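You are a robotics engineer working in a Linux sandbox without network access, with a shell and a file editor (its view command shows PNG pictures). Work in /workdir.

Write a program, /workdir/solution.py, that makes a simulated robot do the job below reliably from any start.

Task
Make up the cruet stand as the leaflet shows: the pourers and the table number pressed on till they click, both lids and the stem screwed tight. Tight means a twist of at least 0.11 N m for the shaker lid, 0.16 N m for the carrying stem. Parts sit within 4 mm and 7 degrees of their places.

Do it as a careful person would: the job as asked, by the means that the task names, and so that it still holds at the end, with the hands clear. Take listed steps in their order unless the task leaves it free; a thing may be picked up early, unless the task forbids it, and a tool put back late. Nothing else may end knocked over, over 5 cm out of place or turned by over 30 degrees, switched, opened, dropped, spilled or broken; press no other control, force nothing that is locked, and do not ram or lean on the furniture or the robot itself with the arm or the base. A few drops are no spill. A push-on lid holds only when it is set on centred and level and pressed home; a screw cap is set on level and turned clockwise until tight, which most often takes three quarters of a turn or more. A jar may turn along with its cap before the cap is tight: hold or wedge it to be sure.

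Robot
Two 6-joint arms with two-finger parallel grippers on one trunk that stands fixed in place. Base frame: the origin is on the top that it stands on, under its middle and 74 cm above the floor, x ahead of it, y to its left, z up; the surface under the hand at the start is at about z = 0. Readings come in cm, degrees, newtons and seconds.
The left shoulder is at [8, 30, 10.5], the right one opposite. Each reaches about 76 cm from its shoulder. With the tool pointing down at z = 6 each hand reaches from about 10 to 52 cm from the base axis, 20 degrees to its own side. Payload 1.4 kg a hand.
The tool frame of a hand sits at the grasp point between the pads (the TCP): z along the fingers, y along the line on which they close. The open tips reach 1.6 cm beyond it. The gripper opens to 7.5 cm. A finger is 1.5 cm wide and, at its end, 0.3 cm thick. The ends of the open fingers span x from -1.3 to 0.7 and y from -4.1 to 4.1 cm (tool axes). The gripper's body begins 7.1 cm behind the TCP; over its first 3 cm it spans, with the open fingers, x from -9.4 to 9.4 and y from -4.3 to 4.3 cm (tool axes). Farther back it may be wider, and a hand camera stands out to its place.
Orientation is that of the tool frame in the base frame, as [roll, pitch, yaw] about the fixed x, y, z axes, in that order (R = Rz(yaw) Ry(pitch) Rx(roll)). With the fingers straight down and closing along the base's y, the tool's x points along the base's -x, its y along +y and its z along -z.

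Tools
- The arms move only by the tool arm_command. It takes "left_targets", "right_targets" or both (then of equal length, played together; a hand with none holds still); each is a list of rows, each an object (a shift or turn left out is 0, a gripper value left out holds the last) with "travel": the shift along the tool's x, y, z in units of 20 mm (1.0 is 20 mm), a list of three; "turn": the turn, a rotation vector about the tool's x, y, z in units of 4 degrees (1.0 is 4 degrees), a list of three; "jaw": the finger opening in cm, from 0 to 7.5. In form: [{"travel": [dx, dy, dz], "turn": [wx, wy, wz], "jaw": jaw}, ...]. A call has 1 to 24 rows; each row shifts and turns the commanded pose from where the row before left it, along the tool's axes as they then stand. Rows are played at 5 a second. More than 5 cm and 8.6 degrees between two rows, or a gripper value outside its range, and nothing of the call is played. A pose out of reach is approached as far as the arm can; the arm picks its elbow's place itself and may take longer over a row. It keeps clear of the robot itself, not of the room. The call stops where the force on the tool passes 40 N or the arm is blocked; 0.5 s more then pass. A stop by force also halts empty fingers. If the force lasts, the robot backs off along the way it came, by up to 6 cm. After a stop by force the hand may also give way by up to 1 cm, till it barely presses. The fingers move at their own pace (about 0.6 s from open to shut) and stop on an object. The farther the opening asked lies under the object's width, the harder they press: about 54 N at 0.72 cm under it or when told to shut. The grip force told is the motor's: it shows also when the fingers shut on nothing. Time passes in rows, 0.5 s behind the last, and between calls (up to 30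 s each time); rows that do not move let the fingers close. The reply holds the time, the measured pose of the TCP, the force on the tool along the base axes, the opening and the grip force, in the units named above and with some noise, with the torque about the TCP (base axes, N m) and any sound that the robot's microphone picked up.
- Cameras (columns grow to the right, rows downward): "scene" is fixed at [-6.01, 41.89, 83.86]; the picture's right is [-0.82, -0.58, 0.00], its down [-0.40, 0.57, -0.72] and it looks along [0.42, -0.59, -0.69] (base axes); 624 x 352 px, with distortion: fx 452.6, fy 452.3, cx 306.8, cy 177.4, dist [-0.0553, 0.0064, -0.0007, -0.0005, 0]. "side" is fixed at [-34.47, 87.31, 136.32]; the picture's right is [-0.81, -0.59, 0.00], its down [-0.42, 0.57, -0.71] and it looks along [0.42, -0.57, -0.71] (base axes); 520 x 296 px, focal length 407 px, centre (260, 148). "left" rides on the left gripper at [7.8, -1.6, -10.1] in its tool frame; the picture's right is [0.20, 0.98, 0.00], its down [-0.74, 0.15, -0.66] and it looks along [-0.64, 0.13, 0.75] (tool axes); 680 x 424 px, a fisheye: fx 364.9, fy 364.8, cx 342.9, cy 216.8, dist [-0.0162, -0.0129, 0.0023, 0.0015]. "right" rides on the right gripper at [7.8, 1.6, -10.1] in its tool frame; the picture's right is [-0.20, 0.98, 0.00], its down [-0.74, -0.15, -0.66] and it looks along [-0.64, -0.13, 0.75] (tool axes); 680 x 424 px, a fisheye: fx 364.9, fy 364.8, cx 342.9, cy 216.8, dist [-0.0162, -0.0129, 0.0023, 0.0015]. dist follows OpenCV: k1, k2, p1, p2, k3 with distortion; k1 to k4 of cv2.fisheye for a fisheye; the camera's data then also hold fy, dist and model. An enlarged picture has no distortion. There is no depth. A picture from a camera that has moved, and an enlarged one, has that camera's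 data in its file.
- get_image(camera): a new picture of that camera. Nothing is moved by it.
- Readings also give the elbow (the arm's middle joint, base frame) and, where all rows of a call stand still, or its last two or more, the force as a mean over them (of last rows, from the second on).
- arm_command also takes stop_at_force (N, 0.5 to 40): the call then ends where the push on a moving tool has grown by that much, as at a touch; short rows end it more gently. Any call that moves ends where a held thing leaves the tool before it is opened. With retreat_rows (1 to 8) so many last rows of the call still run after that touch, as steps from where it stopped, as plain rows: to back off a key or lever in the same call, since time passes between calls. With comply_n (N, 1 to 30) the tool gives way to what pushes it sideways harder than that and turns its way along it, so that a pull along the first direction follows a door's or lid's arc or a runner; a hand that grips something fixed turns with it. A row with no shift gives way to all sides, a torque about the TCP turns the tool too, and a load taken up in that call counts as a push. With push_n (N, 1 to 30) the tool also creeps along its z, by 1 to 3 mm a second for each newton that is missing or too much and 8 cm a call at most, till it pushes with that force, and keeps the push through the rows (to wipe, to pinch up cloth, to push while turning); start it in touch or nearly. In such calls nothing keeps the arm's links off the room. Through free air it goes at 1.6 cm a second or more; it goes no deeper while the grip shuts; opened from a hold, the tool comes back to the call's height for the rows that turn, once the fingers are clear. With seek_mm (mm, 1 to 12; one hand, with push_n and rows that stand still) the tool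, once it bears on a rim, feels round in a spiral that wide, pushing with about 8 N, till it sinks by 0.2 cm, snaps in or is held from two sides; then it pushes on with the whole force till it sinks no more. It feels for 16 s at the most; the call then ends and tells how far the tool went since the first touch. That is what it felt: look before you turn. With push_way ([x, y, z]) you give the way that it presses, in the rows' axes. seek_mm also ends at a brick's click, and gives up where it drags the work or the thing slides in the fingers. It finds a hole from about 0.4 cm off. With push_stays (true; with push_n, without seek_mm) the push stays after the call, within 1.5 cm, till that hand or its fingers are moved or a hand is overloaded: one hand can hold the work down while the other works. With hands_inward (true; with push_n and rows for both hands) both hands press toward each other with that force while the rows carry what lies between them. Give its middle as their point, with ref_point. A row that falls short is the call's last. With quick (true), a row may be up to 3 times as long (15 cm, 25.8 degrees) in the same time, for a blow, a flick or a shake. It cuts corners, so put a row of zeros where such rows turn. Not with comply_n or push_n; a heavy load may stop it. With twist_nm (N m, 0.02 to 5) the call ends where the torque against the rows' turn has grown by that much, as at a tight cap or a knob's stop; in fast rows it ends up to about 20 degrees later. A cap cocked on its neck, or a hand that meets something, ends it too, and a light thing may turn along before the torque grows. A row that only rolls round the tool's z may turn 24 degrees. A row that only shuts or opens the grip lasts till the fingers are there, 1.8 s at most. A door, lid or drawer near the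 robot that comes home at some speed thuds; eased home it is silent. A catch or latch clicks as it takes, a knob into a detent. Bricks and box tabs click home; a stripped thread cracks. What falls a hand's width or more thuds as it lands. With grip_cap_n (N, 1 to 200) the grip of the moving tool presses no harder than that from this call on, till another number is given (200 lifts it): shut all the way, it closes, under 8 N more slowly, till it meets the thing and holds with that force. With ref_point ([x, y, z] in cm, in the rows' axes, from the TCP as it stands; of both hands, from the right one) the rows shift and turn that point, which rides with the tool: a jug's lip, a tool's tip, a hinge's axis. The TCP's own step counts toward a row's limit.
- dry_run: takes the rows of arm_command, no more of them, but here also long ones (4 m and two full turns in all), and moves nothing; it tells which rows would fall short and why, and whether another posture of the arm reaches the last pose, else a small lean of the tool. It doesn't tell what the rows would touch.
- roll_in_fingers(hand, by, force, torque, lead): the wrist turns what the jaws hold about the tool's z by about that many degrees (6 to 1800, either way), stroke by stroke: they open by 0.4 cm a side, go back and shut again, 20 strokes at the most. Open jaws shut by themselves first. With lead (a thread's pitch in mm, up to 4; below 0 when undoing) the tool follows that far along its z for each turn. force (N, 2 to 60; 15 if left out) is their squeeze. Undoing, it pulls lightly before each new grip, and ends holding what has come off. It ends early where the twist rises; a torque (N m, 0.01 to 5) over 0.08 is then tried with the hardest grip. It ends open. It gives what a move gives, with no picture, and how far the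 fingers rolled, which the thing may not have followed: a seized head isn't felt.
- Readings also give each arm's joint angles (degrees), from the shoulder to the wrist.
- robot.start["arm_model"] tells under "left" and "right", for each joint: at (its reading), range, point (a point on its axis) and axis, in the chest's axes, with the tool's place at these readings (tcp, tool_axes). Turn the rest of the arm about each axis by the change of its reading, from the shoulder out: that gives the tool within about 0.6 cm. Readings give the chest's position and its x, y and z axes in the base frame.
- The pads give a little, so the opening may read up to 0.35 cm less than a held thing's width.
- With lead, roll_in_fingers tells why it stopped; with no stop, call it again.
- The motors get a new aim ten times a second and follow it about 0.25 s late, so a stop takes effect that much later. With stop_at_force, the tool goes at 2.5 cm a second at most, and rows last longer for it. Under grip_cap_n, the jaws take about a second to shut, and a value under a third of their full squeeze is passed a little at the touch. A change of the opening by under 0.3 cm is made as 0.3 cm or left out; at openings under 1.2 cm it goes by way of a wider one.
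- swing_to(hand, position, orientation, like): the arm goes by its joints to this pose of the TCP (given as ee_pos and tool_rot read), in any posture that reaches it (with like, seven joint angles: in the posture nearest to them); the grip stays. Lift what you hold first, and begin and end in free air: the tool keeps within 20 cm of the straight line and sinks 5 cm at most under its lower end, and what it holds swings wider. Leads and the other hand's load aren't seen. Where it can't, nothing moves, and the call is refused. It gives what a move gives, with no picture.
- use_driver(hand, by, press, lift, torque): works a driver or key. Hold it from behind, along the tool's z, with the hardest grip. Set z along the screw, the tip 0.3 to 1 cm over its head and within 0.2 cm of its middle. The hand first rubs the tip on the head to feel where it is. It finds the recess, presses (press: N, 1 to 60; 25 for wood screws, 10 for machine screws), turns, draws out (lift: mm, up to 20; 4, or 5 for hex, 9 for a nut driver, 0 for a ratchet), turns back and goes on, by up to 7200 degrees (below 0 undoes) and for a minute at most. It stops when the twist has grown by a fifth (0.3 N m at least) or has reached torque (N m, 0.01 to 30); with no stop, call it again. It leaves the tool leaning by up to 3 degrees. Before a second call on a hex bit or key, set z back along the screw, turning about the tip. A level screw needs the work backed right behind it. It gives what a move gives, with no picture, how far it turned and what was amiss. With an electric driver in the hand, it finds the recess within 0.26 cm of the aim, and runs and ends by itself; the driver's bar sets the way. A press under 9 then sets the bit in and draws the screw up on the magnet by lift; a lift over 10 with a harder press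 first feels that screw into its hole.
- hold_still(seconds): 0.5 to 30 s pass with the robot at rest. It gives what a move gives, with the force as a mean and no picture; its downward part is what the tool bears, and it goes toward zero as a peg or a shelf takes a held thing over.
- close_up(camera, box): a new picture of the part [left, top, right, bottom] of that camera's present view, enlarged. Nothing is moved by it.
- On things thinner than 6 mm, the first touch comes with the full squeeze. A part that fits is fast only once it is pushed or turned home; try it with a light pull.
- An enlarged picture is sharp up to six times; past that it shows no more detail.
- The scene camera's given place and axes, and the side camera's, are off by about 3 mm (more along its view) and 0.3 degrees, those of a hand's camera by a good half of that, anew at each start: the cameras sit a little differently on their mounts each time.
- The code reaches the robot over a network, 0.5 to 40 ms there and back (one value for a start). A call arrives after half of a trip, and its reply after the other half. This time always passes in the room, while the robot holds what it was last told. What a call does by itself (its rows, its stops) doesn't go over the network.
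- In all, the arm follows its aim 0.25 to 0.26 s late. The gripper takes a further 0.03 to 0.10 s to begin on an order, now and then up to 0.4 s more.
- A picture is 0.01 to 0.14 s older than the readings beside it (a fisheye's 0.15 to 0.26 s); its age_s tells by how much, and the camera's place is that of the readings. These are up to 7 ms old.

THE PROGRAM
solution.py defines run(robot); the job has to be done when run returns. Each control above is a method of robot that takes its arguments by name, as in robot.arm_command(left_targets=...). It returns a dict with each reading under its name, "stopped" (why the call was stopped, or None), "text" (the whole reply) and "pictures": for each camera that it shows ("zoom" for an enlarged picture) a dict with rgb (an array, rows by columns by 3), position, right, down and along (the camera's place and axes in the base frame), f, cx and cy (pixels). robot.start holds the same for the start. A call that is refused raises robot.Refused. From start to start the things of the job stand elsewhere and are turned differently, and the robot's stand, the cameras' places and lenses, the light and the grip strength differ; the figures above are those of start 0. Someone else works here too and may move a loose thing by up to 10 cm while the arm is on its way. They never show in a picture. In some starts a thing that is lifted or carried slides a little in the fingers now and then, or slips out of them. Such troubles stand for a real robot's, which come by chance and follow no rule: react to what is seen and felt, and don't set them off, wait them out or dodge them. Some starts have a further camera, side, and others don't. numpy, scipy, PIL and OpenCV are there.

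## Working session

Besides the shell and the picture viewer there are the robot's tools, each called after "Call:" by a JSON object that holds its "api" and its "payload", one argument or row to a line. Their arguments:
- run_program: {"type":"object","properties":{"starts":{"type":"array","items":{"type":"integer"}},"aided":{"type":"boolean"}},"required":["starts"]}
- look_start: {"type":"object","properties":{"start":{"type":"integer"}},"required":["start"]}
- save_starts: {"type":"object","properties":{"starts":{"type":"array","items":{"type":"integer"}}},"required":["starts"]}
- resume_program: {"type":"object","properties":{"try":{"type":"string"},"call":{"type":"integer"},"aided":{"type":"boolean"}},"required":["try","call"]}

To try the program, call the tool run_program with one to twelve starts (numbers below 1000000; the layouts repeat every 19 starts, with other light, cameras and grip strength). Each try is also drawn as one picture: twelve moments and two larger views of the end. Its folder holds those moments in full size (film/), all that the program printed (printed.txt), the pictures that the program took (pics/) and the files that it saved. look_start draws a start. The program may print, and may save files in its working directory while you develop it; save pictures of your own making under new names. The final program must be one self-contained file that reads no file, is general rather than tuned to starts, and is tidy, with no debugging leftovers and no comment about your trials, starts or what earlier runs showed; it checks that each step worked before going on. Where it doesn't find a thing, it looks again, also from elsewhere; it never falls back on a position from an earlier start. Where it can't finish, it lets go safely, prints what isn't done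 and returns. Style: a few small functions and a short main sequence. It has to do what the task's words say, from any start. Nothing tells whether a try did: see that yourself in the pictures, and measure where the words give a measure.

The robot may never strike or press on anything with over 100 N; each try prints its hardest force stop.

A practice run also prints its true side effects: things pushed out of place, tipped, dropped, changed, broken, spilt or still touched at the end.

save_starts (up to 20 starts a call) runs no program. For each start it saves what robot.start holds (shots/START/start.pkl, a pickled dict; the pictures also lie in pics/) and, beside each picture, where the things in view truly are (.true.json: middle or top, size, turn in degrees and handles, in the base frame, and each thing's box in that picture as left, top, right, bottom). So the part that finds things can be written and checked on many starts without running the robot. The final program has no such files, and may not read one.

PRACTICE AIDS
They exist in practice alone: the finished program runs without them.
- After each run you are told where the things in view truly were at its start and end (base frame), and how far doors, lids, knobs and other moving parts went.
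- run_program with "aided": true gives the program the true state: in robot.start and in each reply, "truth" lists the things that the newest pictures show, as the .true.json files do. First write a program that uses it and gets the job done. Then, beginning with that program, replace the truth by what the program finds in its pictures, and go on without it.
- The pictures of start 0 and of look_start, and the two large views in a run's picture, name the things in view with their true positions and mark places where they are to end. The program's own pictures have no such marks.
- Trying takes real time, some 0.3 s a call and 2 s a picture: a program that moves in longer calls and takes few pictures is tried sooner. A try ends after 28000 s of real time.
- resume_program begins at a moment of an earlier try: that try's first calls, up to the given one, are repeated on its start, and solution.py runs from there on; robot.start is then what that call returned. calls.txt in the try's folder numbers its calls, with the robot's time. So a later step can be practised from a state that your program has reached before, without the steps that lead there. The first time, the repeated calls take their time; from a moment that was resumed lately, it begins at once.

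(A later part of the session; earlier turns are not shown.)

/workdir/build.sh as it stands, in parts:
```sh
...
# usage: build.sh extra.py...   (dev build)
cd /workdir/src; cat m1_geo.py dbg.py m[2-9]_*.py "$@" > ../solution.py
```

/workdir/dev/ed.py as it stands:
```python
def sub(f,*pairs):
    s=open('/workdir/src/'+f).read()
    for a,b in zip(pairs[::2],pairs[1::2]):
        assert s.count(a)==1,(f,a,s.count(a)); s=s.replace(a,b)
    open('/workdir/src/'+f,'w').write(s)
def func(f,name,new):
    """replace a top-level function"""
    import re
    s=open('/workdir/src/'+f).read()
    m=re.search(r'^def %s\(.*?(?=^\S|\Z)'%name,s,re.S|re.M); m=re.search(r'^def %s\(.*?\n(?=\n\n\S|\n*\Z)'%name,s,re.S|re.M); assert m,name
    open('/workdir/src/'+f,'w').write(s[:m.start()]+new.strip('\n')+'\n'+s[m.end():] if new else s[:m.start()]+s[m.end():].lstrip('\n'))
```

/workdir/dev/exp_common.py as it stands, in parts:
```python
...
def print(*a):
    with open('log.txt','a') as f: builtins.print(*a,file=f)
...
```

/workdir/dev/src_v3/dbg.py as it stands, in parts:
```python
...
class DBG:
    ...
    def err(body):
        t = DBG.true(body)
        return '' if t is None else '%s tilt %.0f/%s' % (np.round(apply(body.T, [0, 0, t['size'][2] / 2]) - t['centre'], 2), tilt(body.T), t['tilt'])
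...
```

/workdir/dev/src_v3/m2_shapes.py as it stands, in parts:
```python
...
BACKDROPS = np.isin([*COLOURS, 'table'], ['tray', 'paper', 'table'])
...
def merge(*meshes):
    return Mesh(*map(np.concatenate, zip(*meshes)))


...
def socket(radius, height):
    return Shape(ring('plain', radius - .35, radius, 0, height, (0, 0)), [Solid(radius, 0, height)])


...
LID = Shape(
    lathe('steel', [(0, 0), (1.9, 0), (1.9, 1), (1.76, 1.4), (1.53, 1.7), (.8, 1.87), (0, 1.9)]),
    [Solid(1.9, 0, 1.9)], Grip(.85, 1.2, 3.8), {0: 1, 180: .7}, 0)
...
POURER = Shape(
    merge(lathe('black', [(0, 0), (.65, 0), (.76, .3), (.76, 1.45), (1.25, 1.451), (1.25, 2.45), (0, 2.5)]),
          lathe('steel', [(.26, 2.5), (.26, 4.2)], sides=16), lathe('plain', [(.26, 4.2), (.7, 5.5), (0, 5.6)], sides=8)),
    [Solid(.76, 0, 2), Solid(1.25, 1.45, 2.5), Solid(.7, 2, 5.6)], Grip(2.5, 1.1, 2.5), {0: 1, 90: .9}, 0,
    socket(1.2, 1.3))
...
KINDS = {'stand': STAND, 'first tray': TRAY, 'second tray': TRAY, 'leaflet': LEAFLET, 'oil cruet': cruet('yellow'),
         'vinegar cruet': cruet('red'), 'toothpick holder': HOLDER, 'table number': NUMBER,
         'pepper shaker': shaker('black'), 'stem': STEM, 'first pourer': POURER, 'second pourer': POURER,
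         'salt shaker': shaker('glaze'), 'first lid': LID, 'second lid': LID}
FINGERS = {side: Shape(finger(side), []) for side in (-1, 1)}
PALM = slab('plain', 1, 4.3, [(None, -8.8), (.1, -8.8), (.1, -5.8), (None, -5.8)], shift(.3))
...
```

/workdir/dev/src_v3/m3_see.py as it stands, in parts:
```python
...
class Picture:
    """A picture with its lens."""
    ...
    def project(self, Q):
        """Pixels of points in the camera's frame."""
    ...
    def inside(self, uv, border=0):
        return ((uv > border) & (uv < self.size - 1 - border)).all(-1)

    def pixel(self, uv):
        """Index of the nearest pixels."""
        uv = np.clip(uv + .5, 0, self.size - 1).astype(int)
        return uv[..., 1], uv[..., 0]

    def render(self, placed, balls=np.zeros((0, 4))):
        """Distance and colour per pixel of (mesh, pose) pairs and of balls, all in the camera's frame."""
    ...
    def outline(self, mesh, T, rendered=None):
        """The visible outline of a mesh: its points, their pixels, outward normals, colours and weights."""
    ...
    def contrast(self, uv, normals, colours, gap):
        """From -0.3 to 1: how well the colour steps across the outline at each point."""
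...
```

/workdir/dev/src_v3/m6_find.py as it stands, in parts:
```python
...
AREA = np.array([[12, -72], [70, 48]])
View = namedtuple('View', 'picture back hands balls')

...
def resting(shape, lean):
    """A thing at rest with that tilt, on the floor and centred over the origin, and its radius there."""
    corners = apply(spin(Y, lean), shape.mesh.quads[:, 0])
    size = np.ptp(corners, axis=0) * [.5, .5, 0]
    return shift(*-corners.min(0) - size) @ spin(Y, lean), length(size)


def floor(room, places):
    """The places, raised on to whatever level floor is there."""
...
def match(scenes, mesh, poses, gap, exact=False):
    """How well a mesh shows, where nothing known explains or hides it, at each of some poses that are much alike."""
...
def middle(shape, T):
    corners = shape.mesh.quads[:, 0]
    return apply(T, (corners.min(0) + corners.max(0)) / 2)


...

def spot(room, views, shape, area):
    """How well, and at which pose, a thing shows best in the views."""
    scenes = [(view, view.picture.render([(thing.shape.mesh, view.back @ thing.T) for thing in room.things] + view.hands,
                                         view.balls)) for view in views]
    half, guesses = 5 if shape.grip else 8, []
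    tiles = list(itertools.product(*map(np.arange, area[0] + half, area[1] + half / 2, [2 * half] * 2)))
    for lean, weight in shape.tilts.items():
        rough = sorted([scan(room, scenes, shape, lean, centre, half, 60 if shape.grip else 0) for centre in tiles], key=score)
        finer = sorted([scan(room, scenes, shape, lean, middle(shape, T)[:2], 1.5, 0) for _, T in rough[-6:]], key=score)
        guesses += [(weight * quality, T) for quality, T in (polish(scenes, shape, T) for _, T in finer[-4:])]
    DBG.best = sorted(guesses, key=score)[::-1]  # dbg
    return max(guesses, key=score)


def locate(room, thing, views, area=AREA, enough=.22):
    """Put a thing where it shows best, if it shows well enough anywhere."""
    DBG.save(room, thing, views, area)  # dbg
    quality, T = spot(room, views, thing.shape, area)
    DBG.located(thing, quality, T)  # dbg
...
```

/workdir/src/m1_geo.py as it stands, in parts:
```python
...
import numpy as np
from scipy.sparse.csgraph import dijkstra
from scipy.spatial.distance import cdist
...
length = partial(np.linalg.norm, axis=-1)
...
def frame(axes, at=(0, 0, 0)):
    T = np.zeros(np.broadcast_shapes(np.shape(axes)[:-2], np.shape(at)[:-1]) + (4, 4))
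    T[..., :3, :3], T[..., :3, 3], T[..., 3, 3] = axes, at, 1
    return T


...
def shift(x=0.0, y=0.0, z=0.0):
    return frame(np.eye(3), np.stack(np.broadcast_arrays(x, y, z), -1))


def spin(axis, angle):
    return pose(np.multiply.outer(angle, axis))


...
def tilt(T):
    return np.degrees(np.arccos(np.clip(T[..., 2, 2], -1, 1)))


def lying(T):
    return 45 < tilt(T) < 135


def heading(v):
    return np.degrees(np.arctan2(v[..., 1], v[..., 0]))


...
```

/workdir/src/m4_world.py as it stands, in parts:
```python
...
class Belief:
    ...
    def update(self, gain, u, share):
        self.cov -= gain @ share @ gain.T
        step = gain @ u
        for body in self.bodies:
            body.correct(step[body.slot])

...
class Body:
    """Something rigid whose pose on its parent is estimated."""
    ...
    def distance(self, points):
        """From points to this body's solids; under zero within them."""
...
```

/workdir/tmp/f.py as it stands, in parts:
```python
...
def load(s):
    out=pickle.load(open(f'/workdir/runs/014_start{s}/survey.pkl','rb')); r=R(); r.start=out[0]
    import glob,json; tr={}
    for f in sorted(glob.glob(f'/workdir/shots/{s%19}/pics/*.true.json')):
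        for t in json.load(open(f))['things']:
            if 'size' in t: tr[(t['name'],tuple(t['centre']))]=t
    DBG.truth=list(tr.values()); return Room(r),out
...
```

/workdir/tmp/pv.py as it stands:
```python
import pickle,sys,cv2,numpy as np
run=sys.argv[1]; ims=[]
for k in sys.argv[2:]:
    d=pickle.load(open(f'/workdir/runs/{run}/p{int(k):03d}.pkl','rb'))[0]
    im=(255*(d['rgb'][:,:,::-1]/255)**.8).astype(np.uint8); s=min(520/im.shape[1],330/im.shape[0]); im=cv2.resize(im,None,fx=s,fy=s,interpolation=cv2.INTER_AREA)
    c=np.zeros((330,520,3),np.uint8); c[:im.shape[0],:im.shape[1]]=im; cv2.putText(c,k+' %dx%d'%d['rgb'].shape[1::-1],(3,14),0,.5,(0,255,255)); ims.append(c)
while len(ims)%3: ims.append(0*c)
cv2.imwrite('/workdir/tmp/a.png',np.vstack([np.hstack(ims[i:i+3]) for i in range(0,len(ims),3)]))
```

```bash
cd /workdir
cat > tmp/sp.py <<'EOF'
import os,sys,pickle,time
for m in('m1_geo','dbg','m2_shapes','m3_see','m4_world','m5_plan','m6_find'): exec(open(f'/workdir/src/{m}.py').read())
DBG.keep=False; DBG.log=lambda *a:None
def spots(run):
    out=[]
    with open(f'/workdir/runs/{run}/spots.pkl','rb') as f:
        try:
            while 1: out.append(pickle.load(f))
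        except EOFError: pass
    return out
def view(run,k):
    d,back,hands,balls=pickle.load(open(f'/workdir/runs/{run}/p{k:03d}.pkl','rb'))
    p=Picture.__new__(Picture); p.__dict__.update(d); p.rgb=p.rgb.astype(np.float32); del p.tints
    return View(p,back,[([PALM,FINGERS[1].mesh,FINGERS[-1].mesh][m],T) for m,T in hands],balls)
if __name__=='__main__':
    for run in sys.argv[1:]:
        for i,(name,ids,area,things,truth) in enumerate(spots(run)):
            if 'pourer' in name and i<30: print(run,i,name,ids,area.round().ravel(),[(t['centre'],t['yaw'],t['tilt'],t['size']) for t in truth if t['name']=='cruet pourer' and t.get('tilt',0)>20])
EOF
cd tmp; python3 sp.py 015_start41 015_start38 015_start52 | cut -c1-200; grep -h located ../runs/015_start{41,38,52}/log.txt | grep pourer | head -30
```

```text
015_start41 10 first pourer [4, 5, 6, 7, 8, 9, 10] [ 12 -72  70  48] [([50.1, 1.2, 1.3], -167.0, 90, [2.5, 2.5, 5.6])]
015_start41 11 second pourer [4, 5, 6, 7, 8, 9, 10] [ 12 -72  70  48] [([50.1, 1.2, 1.3], -167.0, 90, [2.5, 2.5, 5.6])]
015_start41 15 first pourer [11, 12, 13] [42. -9. 62. 11.] [([50.1, 1.2, 1.3], -167.0, 90, [2.5, 2.5, 5.6])]
015_start41 17 first pourer [17, 18, 19] [12.  0. 29. 20.] [([18.5, 10.2, 1.3], 121.0, 90, [2.5, 2.5, 5.6])]
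015_start41 18 first pourer [20, 21, 22] [12.  0. 28. 20.] [([18.9, 8.0, 1.3], -86.0, 90, [2.5, 2.5, 5.6])]
015_start41 19 first pourer [20, 21, 22, 23, 24, 25, 26, 27] [12. -5. 33. 25.] [([18.9, 8.0, 1.3], -86.0, 90, [2.5, 2.5, 5.6])]
015_start41 20 first pourer [28, 29, 30] [12. -3. 28. 17.] [([18.9, 8.0, 1.3], -86.0, 90, [2.5, 2.5, 5.6])]
015_start41 21 first pourer [31, 32, 33] [12. -2. 28. 18.] [([18.9, 8.0, 1.3], -86.0, 90, [2.5, 2.5, 5.6])]
015_start41 22 first pourer [34, 35, 36] [12. -3. 28. 17.] [([18.9, 8.0, 1.3], -86.0, 90, [2.5, 2.5, 5.6])]
015_start41 23 first pourer [34, 35, 36, 37, 38, 39, 40, 41] [12. -8. 33. 22.] [([18.9, 8.0, 1.3], -86.0, 90, [2.5, 2.5, 5.6])]
015_start38 10 first pourer [4, 5, 6, 7, 8, 9, 10] [ 12 -72  70  48] [([46.2, -7.2, 1.7], 49.0, 90, [2.5, 2.5, 5.6])]
015_start38 11 second pourer [4, 5, 6, 7, 8, 9, 10] [ 12 -72  70  48] [([46.2, -7.2, 1.7], 49.0, 90, [2.5, 2.5, 5.6])]
015_start52 10 first pourer [4, 5, 6, 7, 8, 9, 10] [ 12 -72  70  48] [([44.7, 3.6, 1.3], 139.0, 90, [2.5, 2.5, 5.6])]
015_start52 11 second pourer [4, 5, 6, 7, 8, 9, 10] [ 12 -72  70  48] [([44.7, 3.6, 1.3], 139.0, 90, [2.5, 2.5, 5.6])]
015_start52 15 second pourer [11, 12, 13] [33. -6. 53. 14.] [([44.7, 3.6, 1.3], 139.0, 90, [2.5, 2.5, 5.6])]
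015_start52 17 second pourer [17, 18, 19] [12. -8. 31. 12.] [([20.9, 1.8, 1.3], -31.0, 90, [2.5, 2.5, 5.6])]
[16|26] located first pourer 0.58/0.53 [ 1.57 -0.24 -0.32] tilt 95/90 axis 9 -167.0
[16|26] located second pourer 0.53/0.31 [ 1.19 -0.34 -0.1 ] tilt 0/0 yaw 0 -92.0
[21|62] located first pourer 0.51/0.28 [ 1.03 -0.89 -0.18] tilt 96/90 axis -6 -167.0
[307|506] located first pourer 0.48/0.17 [-0.14 -0.42  1.5 ] tilt 0/90 yaw 0 121.0
[334|530] located first pourer 0.40/0.23 [-0.29  1.54  0.15] tilt 83/90 axis 59 -86.0
[343|546] located first pourer 0.47/0.20 [-0.84 -1.38 -0.22] tilt 92/90 axis -104 -86.0
[349|559] located first pourer 0.42/0.27 [-0.73  0.37  1.5 ] tilt 0/90 yaw 0 -86.0
[369|572] located first pourer 0.43/0.35 [-1.01 -1.44 -0.35] tilt 89/90 axis -107 -86.0
[373|577] located first pourer 0.41/0.23 [-1.1  -0.33  0.04] tilt 93/90 axis -123 -86.0
[382|593] located first pourer 0.47/0.25 [-0.73  1.21  0.  ] tilt 83/90 axis 99 -86.0
[16|28] located first pourer 0.54/0.33 [-0.5   0.28 -0.1 ] tilt 0/0 yaw 0 -88.0
[16|28] located second pourer 0.35/0.33 [10.53 -6.17  1.1 ] tilt 0/90 yaw 0 49.0
[16|26] located first pourer 0.41/0.39 [ 0.    0.14 -0.1 ] tilt 0/0 yaw 0 -91.0
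[16|26] located second pourer 0.39/0.32 [-2.04  0.22 -0.26] tilt 89/90 axis -153 139.0
[21|62] located second pourer 0.56/0.32 [ 0.25  0.37 -0.18] tilt 87/90 axis -39 139.0
[376|607] located second pourer 0.52/0.00 [0.21 0.41 0.12] tilt 90/90 axis -123 -31.0
```

```bash
cd /workdir/tmp; python3 pv.py 015_start41 20 21 22 11 12 13
```

```text
(no output)
```

View /workdir/tmp/a.png

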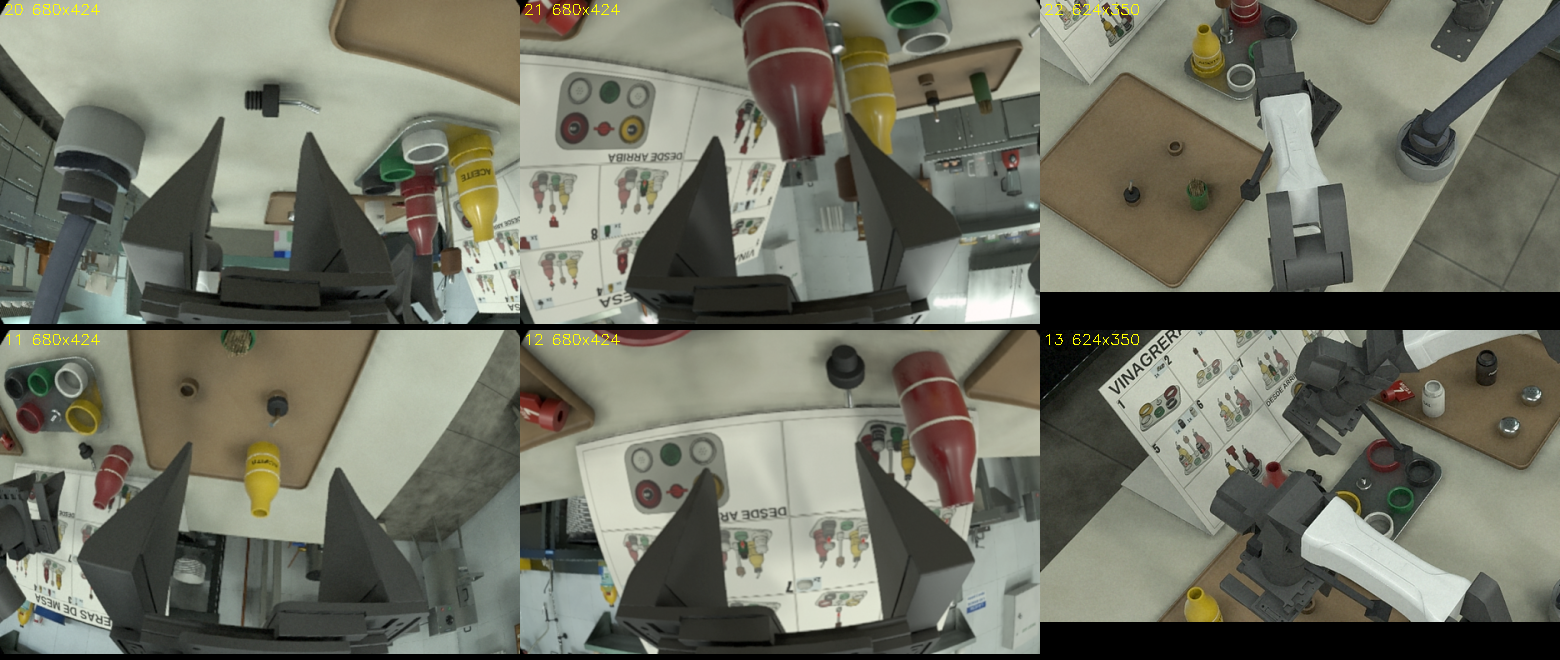

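```bash
cd /workdir/tmp; export OMP_NUM_THREADS=1 OPENBLAS_NUM_THREADS=1; cat > s1.py <<'EOF'
exec(open('sp.py').read().split("if __name__")[0])
class Rm: pass
def mkroom(things):
    r=Rm(); table=Body(None,np.eye(4),np.zeros(6)); r.table=table
    r.things=[Body(table,T,np.zeros(6),KINDS.get(n) or POURER.socket,n) for n,T in things]
    r.arms=[Rm(),Rm()]; r.arms[0].base=np.array([6,30,10.5]); r.arms[1].base=np.array([6,-30,10.5]); return r
if __name__=='__main__':
    run='015_start41'; name,ids,area,things,truth=spots(run)[18]
    room=mkroom(things); views=[view(run,k) for k in ids]
    scenes = [(view, view.picture.render([(thing.shape.mesh, view.back @ thing.T) for thing in room.things] + view.hands, view.balls)) for view in views]
    rest,radius=resting(POURER,90); side=np.arange(-3,3.01,.2); places=np.c_[np.array(list(itertools.product(side,side)))+[18.9,8],np.zeros(len(side)**2)]
    for yaw in range(0,360,30):
        poses=frame(np.eye(3),places)@spin(Z,yaw)@rest; out=[]
        for gap in .42,.2,.1:
            s=match(scenes,POURER.mesh,poses,gap); out+=[round(s.max(),2),places[s.argmax(),:2].round(1)]
        s=match(scenes,POURER.mesh,poses,.1,True)
        print(yaw,*out,round(s.max(),2))
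    poses=frame(np.eye(3),places); print([round(match(scenes,POURER.mesh,poses,gap).max(),2) for gap in (.42,.2,.1)])
EOF
python3 s1.py
```

```text
0 0.39 [19.3  7.6] 0.39 [19.5  7.8] 0.39 [19.5  8. ] 0.45
30 0.45 [19.1  8.4] 0.39 [19.3  8.8] 0.27 [19.1  9. ] 0.26
60 0.49 [18.3  9.4] 0.37 [18.5  9.8] 0.29 [18.5  9.6] 0.25
90 0.43 [17.9  9.2] 0.35 [18.5  9.2] 0.23 [18.7  9.2] 0.26
120 0.45 [17.9  8.4] 0.32 [17.7  8.8] 0.28 [17.5  9. ] 0.26
150 0.38 [17.9  9.6] 0.34 [17.7  8.4] 0.21 [17.9  8.6] 0.19
180 0.37 [17.9  8.4] 0.33 [18.1  8.6] 0.31 [17.9  8.8] 0.21
210 0.47 [17.9  7.8] 0.4 [17.9  8. ] 0.27 [17.9  8. ] 0.27
240 0.48 [18.1  7.8] 0.39 [18.1  8. ] 0.28 [18.3  7.8] 0.31
270 0.49 [18.7  7.6] 0.39 [18.9  7.8] 0.28 [18.5  7. ] 0.31
300 0.41 [18.9  7.4] 0.38 [19.1  7.8] 0.33 [19.3  7.8] 0.29
330 0.45 [19.1  7.8] 0.39 [19.5  8.4] 0.27 [19.1  8.2] 0.26
[np.float64(0.42), np.float64(0.31), np.float64(0.24)]
```

```bash
cd /workdir; export OMP_NUM_THREADS=1 OPENBLAS_NUM_THREADS=1; cat > tmp/e.py <<'EOF'
exec(open('/workdir/dev/ed.py').read())
sub('m1_geo.py','from scipy.sparse','from scipy.ndimage import maximum_filter\nfrom scipy.sparse')
func('m6_find.py','match','''
def match(scenes, mesh, poses, gap, exact):
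    """By view, how well a mesh shows at each of some poses that are much alike, and how much that counts.
    What is hidden does not count, and what is explained by other things counts against it."""
    found, count = np.zeros((2, len(scenes), len(poses))), 70 if exact else 24
    for k, ((picture, back, *_), (depth, colour)) in enumerate(scenes):
        placed = back @ poses
        T = placed[len(poses) // 2]
        if not np.any((placed[:, 2, 3] > 5) & picture.inside(picture.project(placed[:, :3, 3]), -40)):
            continue
        points, _, normals, colours, weights = picture.outline(mesh, T, exact and picture.render([(mesh, T)]))
        if weights.sum() < 4:
            continue
        some = np.searchsorted(np.cumsum(weights), (np.arange(count) + .5) / count * weights.sum())
        Q = points[some] @ np.swapaxes(placed[:, :3, :3], 1, 2) + placed[:, None, :3, 3]
        uv, normals, colours = picture.project(Q), normals[some], colours[some]
        pixels = max(gap * picture.focal[0] / length(T[:3, 3]), 1.5)
        inner, outer = picture.pixel(uv - pixels * normals), picture.pixel(uv + pixels * normals)
        shown = picture.inside(uv, 3) & (np.minimum(depth[inner], depth[outer]) > length(Q) - 1.5)
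        fresh = (colour[inner] != colours) & ((colour[inner] == colour[outer]) | BACKDROPS[colour[inner]] & BACKDROPS[colour[outer]])
        votes = picture.contrast(uv, normals, colours, pixels)
        votes -= .5 * np.abs(picture.contrast(uv, normals[:, ::-1] * [1, -1], colours, pixels))
        found[:, k] = np.mean(shown * fresh * votes, 1), min(weights.sum() / 40, 2) ** .5 * shown.mean(1)
    return found
''')
func('m6_find.py','scan','''
def scan(room, scenes, shape, lean, centre, half, step, turn, exact):
    """By yaw, the best score and pose on a square grid of a thing that rests with that tilt.
    An exact scan lets the views disagree a little on the place."""
    rest, radius = resting(shape, lean)
    side, turns = np.arange(-half, half + step / 2, step), 360 if 45 < lean < 135 else shape.turns
    places = floor(room, centre + np.array(list(itertools.product(side, side)))) * [1, 1, bool(shape.grip)]
    free = cdist(places, [arm.base for arm in room.arms]).min(1) < 62 + radius / 2
    for thing, height in itertools.product(room.things, {.6 + rest[2, 3], middle(shape, rest)[2] + .6}):
        free &= thing.name == 'socket' or thing.distance(places + height * Z) > .3
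    mesh = merge(shape.mesh, shape.socket.mesh) if shape.socket and not lean else shape.mesh
    found = [(-1, shift(*centre))]
    for yaw in np.arange(0, turns or 1, max(np.degrees(1.5 * step / radius), turn)) - turns / 2 if free.any() else ():
        poses, maps = frame(np.eye(3), places) @ spin(Z, yaw) @ rest, np.zeros((2, len(scenes), len(places)))
        maps[..., free] = match(scenes, mesh, poses[free], .75 * step, exact)
        scores = maps.prod(0)
        if exact:
            scores = .1 * scores + .9 * maximum_filter(scores.reshape(-1, len(side), len(side)), (1, SLACK, SLACK)).reshape(scores.shape)
        scores = np.where(free, scores.sum(0) / (maps[1].sum(0) + .5), -1)
        found.append((scores.max(), poses[scores.argmax()]))
    return max(found, key=score)
''')
func('m6_find.py','polish','')
func('m6_find.py','spot','''
def spot(room, views, shape, area):
    """How well, and at which pose, a thing shows best in the views."""
    scenes = [(view, view.picture.render([(thing.shape.mesh, view.back @ thing.T) for thing in room.things] + view.hands,
                                         view.balls)) for view in views]
    (half, turn), guesses = (5, 60) if shape.grip else (8, 0), []
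    tiles = list(itertools.product(*map(np.arange, area[0] + half, area[1] + half / 2, [2 * half] * 2)))
    for lean, weight in shape.tilts.items():
        step, search = .45 + resting(shape, lean)[1] / 20, partial(scan, room, scenes, shape, lean)
        rough = sorted([search(centre, half, step, turn, False) for centre in tiles], key=score)
        finer = sorted([search(middle(shape, T)[:2], 1.5, step, 0, False) for _, T in rough[-6:]], key=score)
        for quality, T in finer[-3:]:
            if quality > .6 * finer[-1][0]:
                quality, T = search(middle(shape, T)[:2], 1.75, .4 * step, turn / 4, True)
                guesses.append((weight * quality, T))
    DBG.best = sorted(guesses, key=score)[::-1]  # dbg
    return max(guesses, key=score, default=rough[0])
''')
sub('m6_find.py',"View = named","SLACK = 5\nView = named")
EOF
python3 tmp/e.py; cd tmp; cat > s2.py <<'EOF'
exec(open('s1.py').read().split("if __name__=='__main__':\n    run=")[0])
def test(run,i,sp):
    name,ids,area,things,truth=sp[i]; DBG.truth=truth
    room=mkroom(things); views=[view(run,k) for k in ids]; t0=time.time()
    q,T=spot(room,views,KINDS[name],area)
    b=Body(room.table,T,np.zeros(6),KINDS[name],name)
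    print(run[4:],i,name,'%.2f'%q,DBG.err(b),'ax %.0f'%heading(T[:3,2]) if lying(T) else 'yaw %.0f'%heading(T[:3,0]),'| others',' '.join('%.2f%s@%.0f'%(a,'L' if lying(B) else 'U',length(middle(b.shape,B)-middle(b.shape,T))) for a,B in DBG.best[1:4]),'%ds'%(time.time()-t0),flush=True)
if __name__=='__main__':
  for a in sys.argv[1:]:
    run,sel=a.split(':'); sp=spots(run)
    for i in range(min(len(sp),30)):
        if sel in sp[i][0] or str(i) in sel.split(','): test(run,i,sp)
EOF
(python3 s2.py 015_start41:pourer > a.txt &  python3 s2.py 015_start38:pourer 015_start52:pourer 015_start40:pourer > b.txt; wait); cat a.txt b.txt
```

```text
start41 10 first pourer 0.62 [ 1.44  0.06 -0.05] tilt 90/90 ax 15 | others 0.61L@0 0.56U@33 0.42U@3 12s
start41 11 second pourer 0.56 [ 1.38 -0.49 -0.1 ] tilt 0/0 yaw 0 | others 0.37L@2 0.32L@48 0.28U@11 11s
start41 15 first pourer 0.54 [ 1.21  0.12 -0.05] tilt 90/90 ax 15 | others 0.52L@1 0.52L@0 0.39U@3 2s
start41 17 first pourer 0.46 [ 0.87 -0.34 -0.05] tilt 90/90 ax 30 | others 0.45L@0 0.43U@2 0.41U@2 1s
start41 18 first pourer 0.46 [ 0.72 -0.18 -0.05] tilt 90/90 ax 0 | others 0.46L@0 0.32U@3 0.31U@2 1s
start41 19 first pourer 0.57 [ 0.59 -0.12 -0.05] tilt 90/90 ax 0 | others 0.56L@0 0.40U@2 0.40U@2 5s
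start41 20 first pourer 0.43 [ 0.47 -0.15 -0.05] tilt 90/90 ax 0 | others 0.43L@0 0.36U@2 0.32U@2 1s
start41 21 first pourer 0.45 [ 0.59 -0.38 -0.05] tilt 90/90 ax 0 | others 0.45L@0 0.32U@2 0.31U@2 1s
start41 22 first pourer 0.46 [ 0.72 -0.22 -0.05] tilt 90/90 ax 0 | others 0.45L@0 0.32U@2 1s
start41 23 first pourer 0.56 [ 0.59 -0.28 -0.05] tilt 90/90 ax 0 | others 0.43U@2 0.14U@15 0.13U@14 3s
start38 10 first pourer 0.53 [-0.44  0.23 -0.1 ] tilt 0/0 yaw 0 | others 0.40L@21 0.38L@2 0.36U@19 11s
start38 11 second pourer 0.40 [ 1.72  0.48 -0.05] tilt 90/90 ax -45 | others 0.38L@11 0.36U@3 0.33U@27 11s
start52 10 first pourer 0.61 [-0.26 -0.19 -0.1 ] tilt 0/0 yaw 0 | others 0.52L@28 0.41L@2 0.38U@26 12s
start52 11 second pourer 0.52 [-0.15  0.05 -0.05] tilt 90/90 ax -45 | others 0.52L@0 0.38U@2 0.28L@42 12s
start52 15 second pourer 0.54 [ 0.18  0.34 -0.05] tilt 90/90 ax -30 | others 0.54L@0 0.53L@0 0.43U@2 2s
start52 17 second pourer 0.52 [ 0.13  0.25 -0.05] tilt 90/90 ax -120 | others 0.52L@0 0.50L@0 0.45U@2 1s
start40 10 first pourer 0.61 [-0.31 -0.23 -0.1 ] tilt 0/0 yaw 0 | others 0.61U@11 0.61U@0 0.42L@12 11s
start40 11 second pourer 0.61 [-0.26 -0.15 -0.1 ] tilt 0/0 yaw 0 | others 0.61U@0 0.42L@2 0.42L@2 11s
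start40 16 second pourer 0.42 [-0.34 -0.02  0.4 ] tilt 0/0 yaw 0 | others 0.42U@0 0.41U@0 0.30L@2 2s
start40 17 second pourer 0.50 [-0.06 -0.08  0.4 ] tilt 0/0 yaw 0 | others 0.29L@15 0.28L@15 0.22L@17 6s
start40 18 second pourer 0.22 [-13.47  -3.68  -2.05] tilt 90/0 ax 105 | others 0.21L@9 0.20U@10 0.20L@3 1s
start40 19 second pourer 0.56 [ 0.28  0.06 -0.1 ] tilt 0/0 yaw 0 | others 0.56U@0 0.39L@2 0.39L@2 7s
```

```bash
cd /workdir/tmp; export OMP_NUM_THREADS=1 OPENBLAS_NUM_THREADS=1; sed -i 's/^DBG.keep=False;/DBG.save=lambda *a:None; DBG.keep=False;/' f.py; (python3 f.py 19 22 29 31 > a.txt &  python3 f.py 33 34 36 37 > b.txt; wait); cat a.txt b.txt | awk '/==/{printf "\n%s ",$2; next} /^[0-9]+s/{printf "%s",$1; next} {gsub(/first |second |table |toothpick | cruet| shaker/,""); gsub(/tilt 0\/0.*/,""); gsub(/ +/," "); printf "%s; ",$0}'
```

```text
Still running in the background as job /tmp/bash_jobs.1000/d78686acf822 (pid 5116).
```

```bash
cd /workdir/tmp; sleep 120; cat a.txt b.txt | awk '/==/{printf "\n%s ",$2; next} /^[0-9]+s/{printf "%s",$1; next} {gsub(/first |second |table |toothpick | cruet| shaker/,""); gsub(/tilt 0\/0.*/,""); gsub(/ +/," "); printf "%s; ",$0}'; ps aux | grep f.py | head -3
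```

```text
33 stand 0.57/0.00 [ 0.44 -0.03 0. ] ; tray 0.70/0.68 [1.03 0.13 0. ] ; tray 0.69/0.00 [ 0.9 -0.55 -0. ] ; leaflet 0.56/0.40 [51.23 -6.13 0.06] yaw -1 None; oil 0.68/0.34 [ 0.36 -0.17 0. ] ; vinegar 0.54/0.19 [0.5 0.1 0. ] ; holder 0.39/0.00 [ 0.58 0.25 -0. ] ; number 0.71/0.00 [1.11 0.02 0. ] tilt 105/105 axis 165 -106.0; pepper 0.66/0.24 [ 0.58 -0.01 0. ] ; stem 0.49/0.27 [ 0.81 -0.19 -0.05] ; pourer 0.60/0.54 [ 0.28 -0.09 -0.1 ] ; pourer 0.54/0.28 [ 0.69 0.05 -0.05] tilt 90/90 axis -45 139.0; salt 0.66/0.27 [ 0.56 -0.11 0. ] ; lid 0.41/0.38 [ 0.63 -0.23 -0.05] ; lid 0.38/0.33 [ 0.63 -0.25 -0.05] ; 162s
34 stand 0.50/0.24 [-0.1 0.13 0. ] ; tray 0.70/0.69 [0.12 0.2 0. ] ; tray 0.69/0.00 [-0.18 -0.08 0. ] ; leaflet 0.55/0.00 [ 55.76 -15.09 0.06] yaw 2 None; oil 0.61/0.24 [-0.23 -0.01 0. ] ; vinegar 0.52/0.18 [-0.27 0.2 0. ] ; holder 0.57/0.00 [-0.22 0.19 -0. ] ; number 0.50/0.00 [-0.28 -0.16 -0.2 ] tilt 105/96 axis 30 116.0; pepper 0.62/0.15 [-0.17 -0.21 0. ] ; stem 0.50/0.24 [-0.2 -0.12 -0.05] ; pourer 0.61/0.60 [-0.16 -0.16 -0.1 ] ; pourer 0.60/0.28 [-0.32 -0.02 -0.1 ] ; salt 0.32/0.23 [-0.04 -0.04 0. ] ; lid 0.48/0.47 [-0.18 -0.05 -0.05] ; lid 0.45/0.26 [ 0. 0.05 -0.05] ; 189s
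36 stand 0.57/0.00 [ 0.11 -0.69 0. ] ; tray 0.71/0.65 [ 0.52 -0.98 0. ] ; tray 0.65/0.00 [-0.17 -0.3 0. ] ; leaflet 0.55/0.00 [55.72 -3.43 0.06] yaw 2 None; oil 0.63/0.30 [-0.12 -0.42 0. ] ; vinegar 0.49/0.18 [ 0.33 -0.78 0. ] ; holder 0.53/0.16 [-0.41 -0.05 -0. ] ; number 0.60/0.00 [-0.08 -0.66 0. ] tilt 105/105 axis -165 -72.0; pepper 0.64/0.22 [ 0.14 -0.69 0. ] ; stem 0.49/0.24 [ 0.32 -0.9 -0.05] ; pourer 0.55/0.46 [-0.03 -0.54 -0.1 ] ; pourer 0.46/0.39 [ 0.41 -0.59 -0.05] tilt 90/90 axis 75 -95.0; salt 0.64/0.23 [ 0.09 -0.66 0. ] ; lid 0.40/0.36 [ 0.07 -0.67 -0.05] ; lid 0.36/0.23 [-0.16 -0.69 -0.05] ; 162s
agent     5252  0.0  0.0   4320  2628 ?        S    05:48   0:00 grep f.py
```

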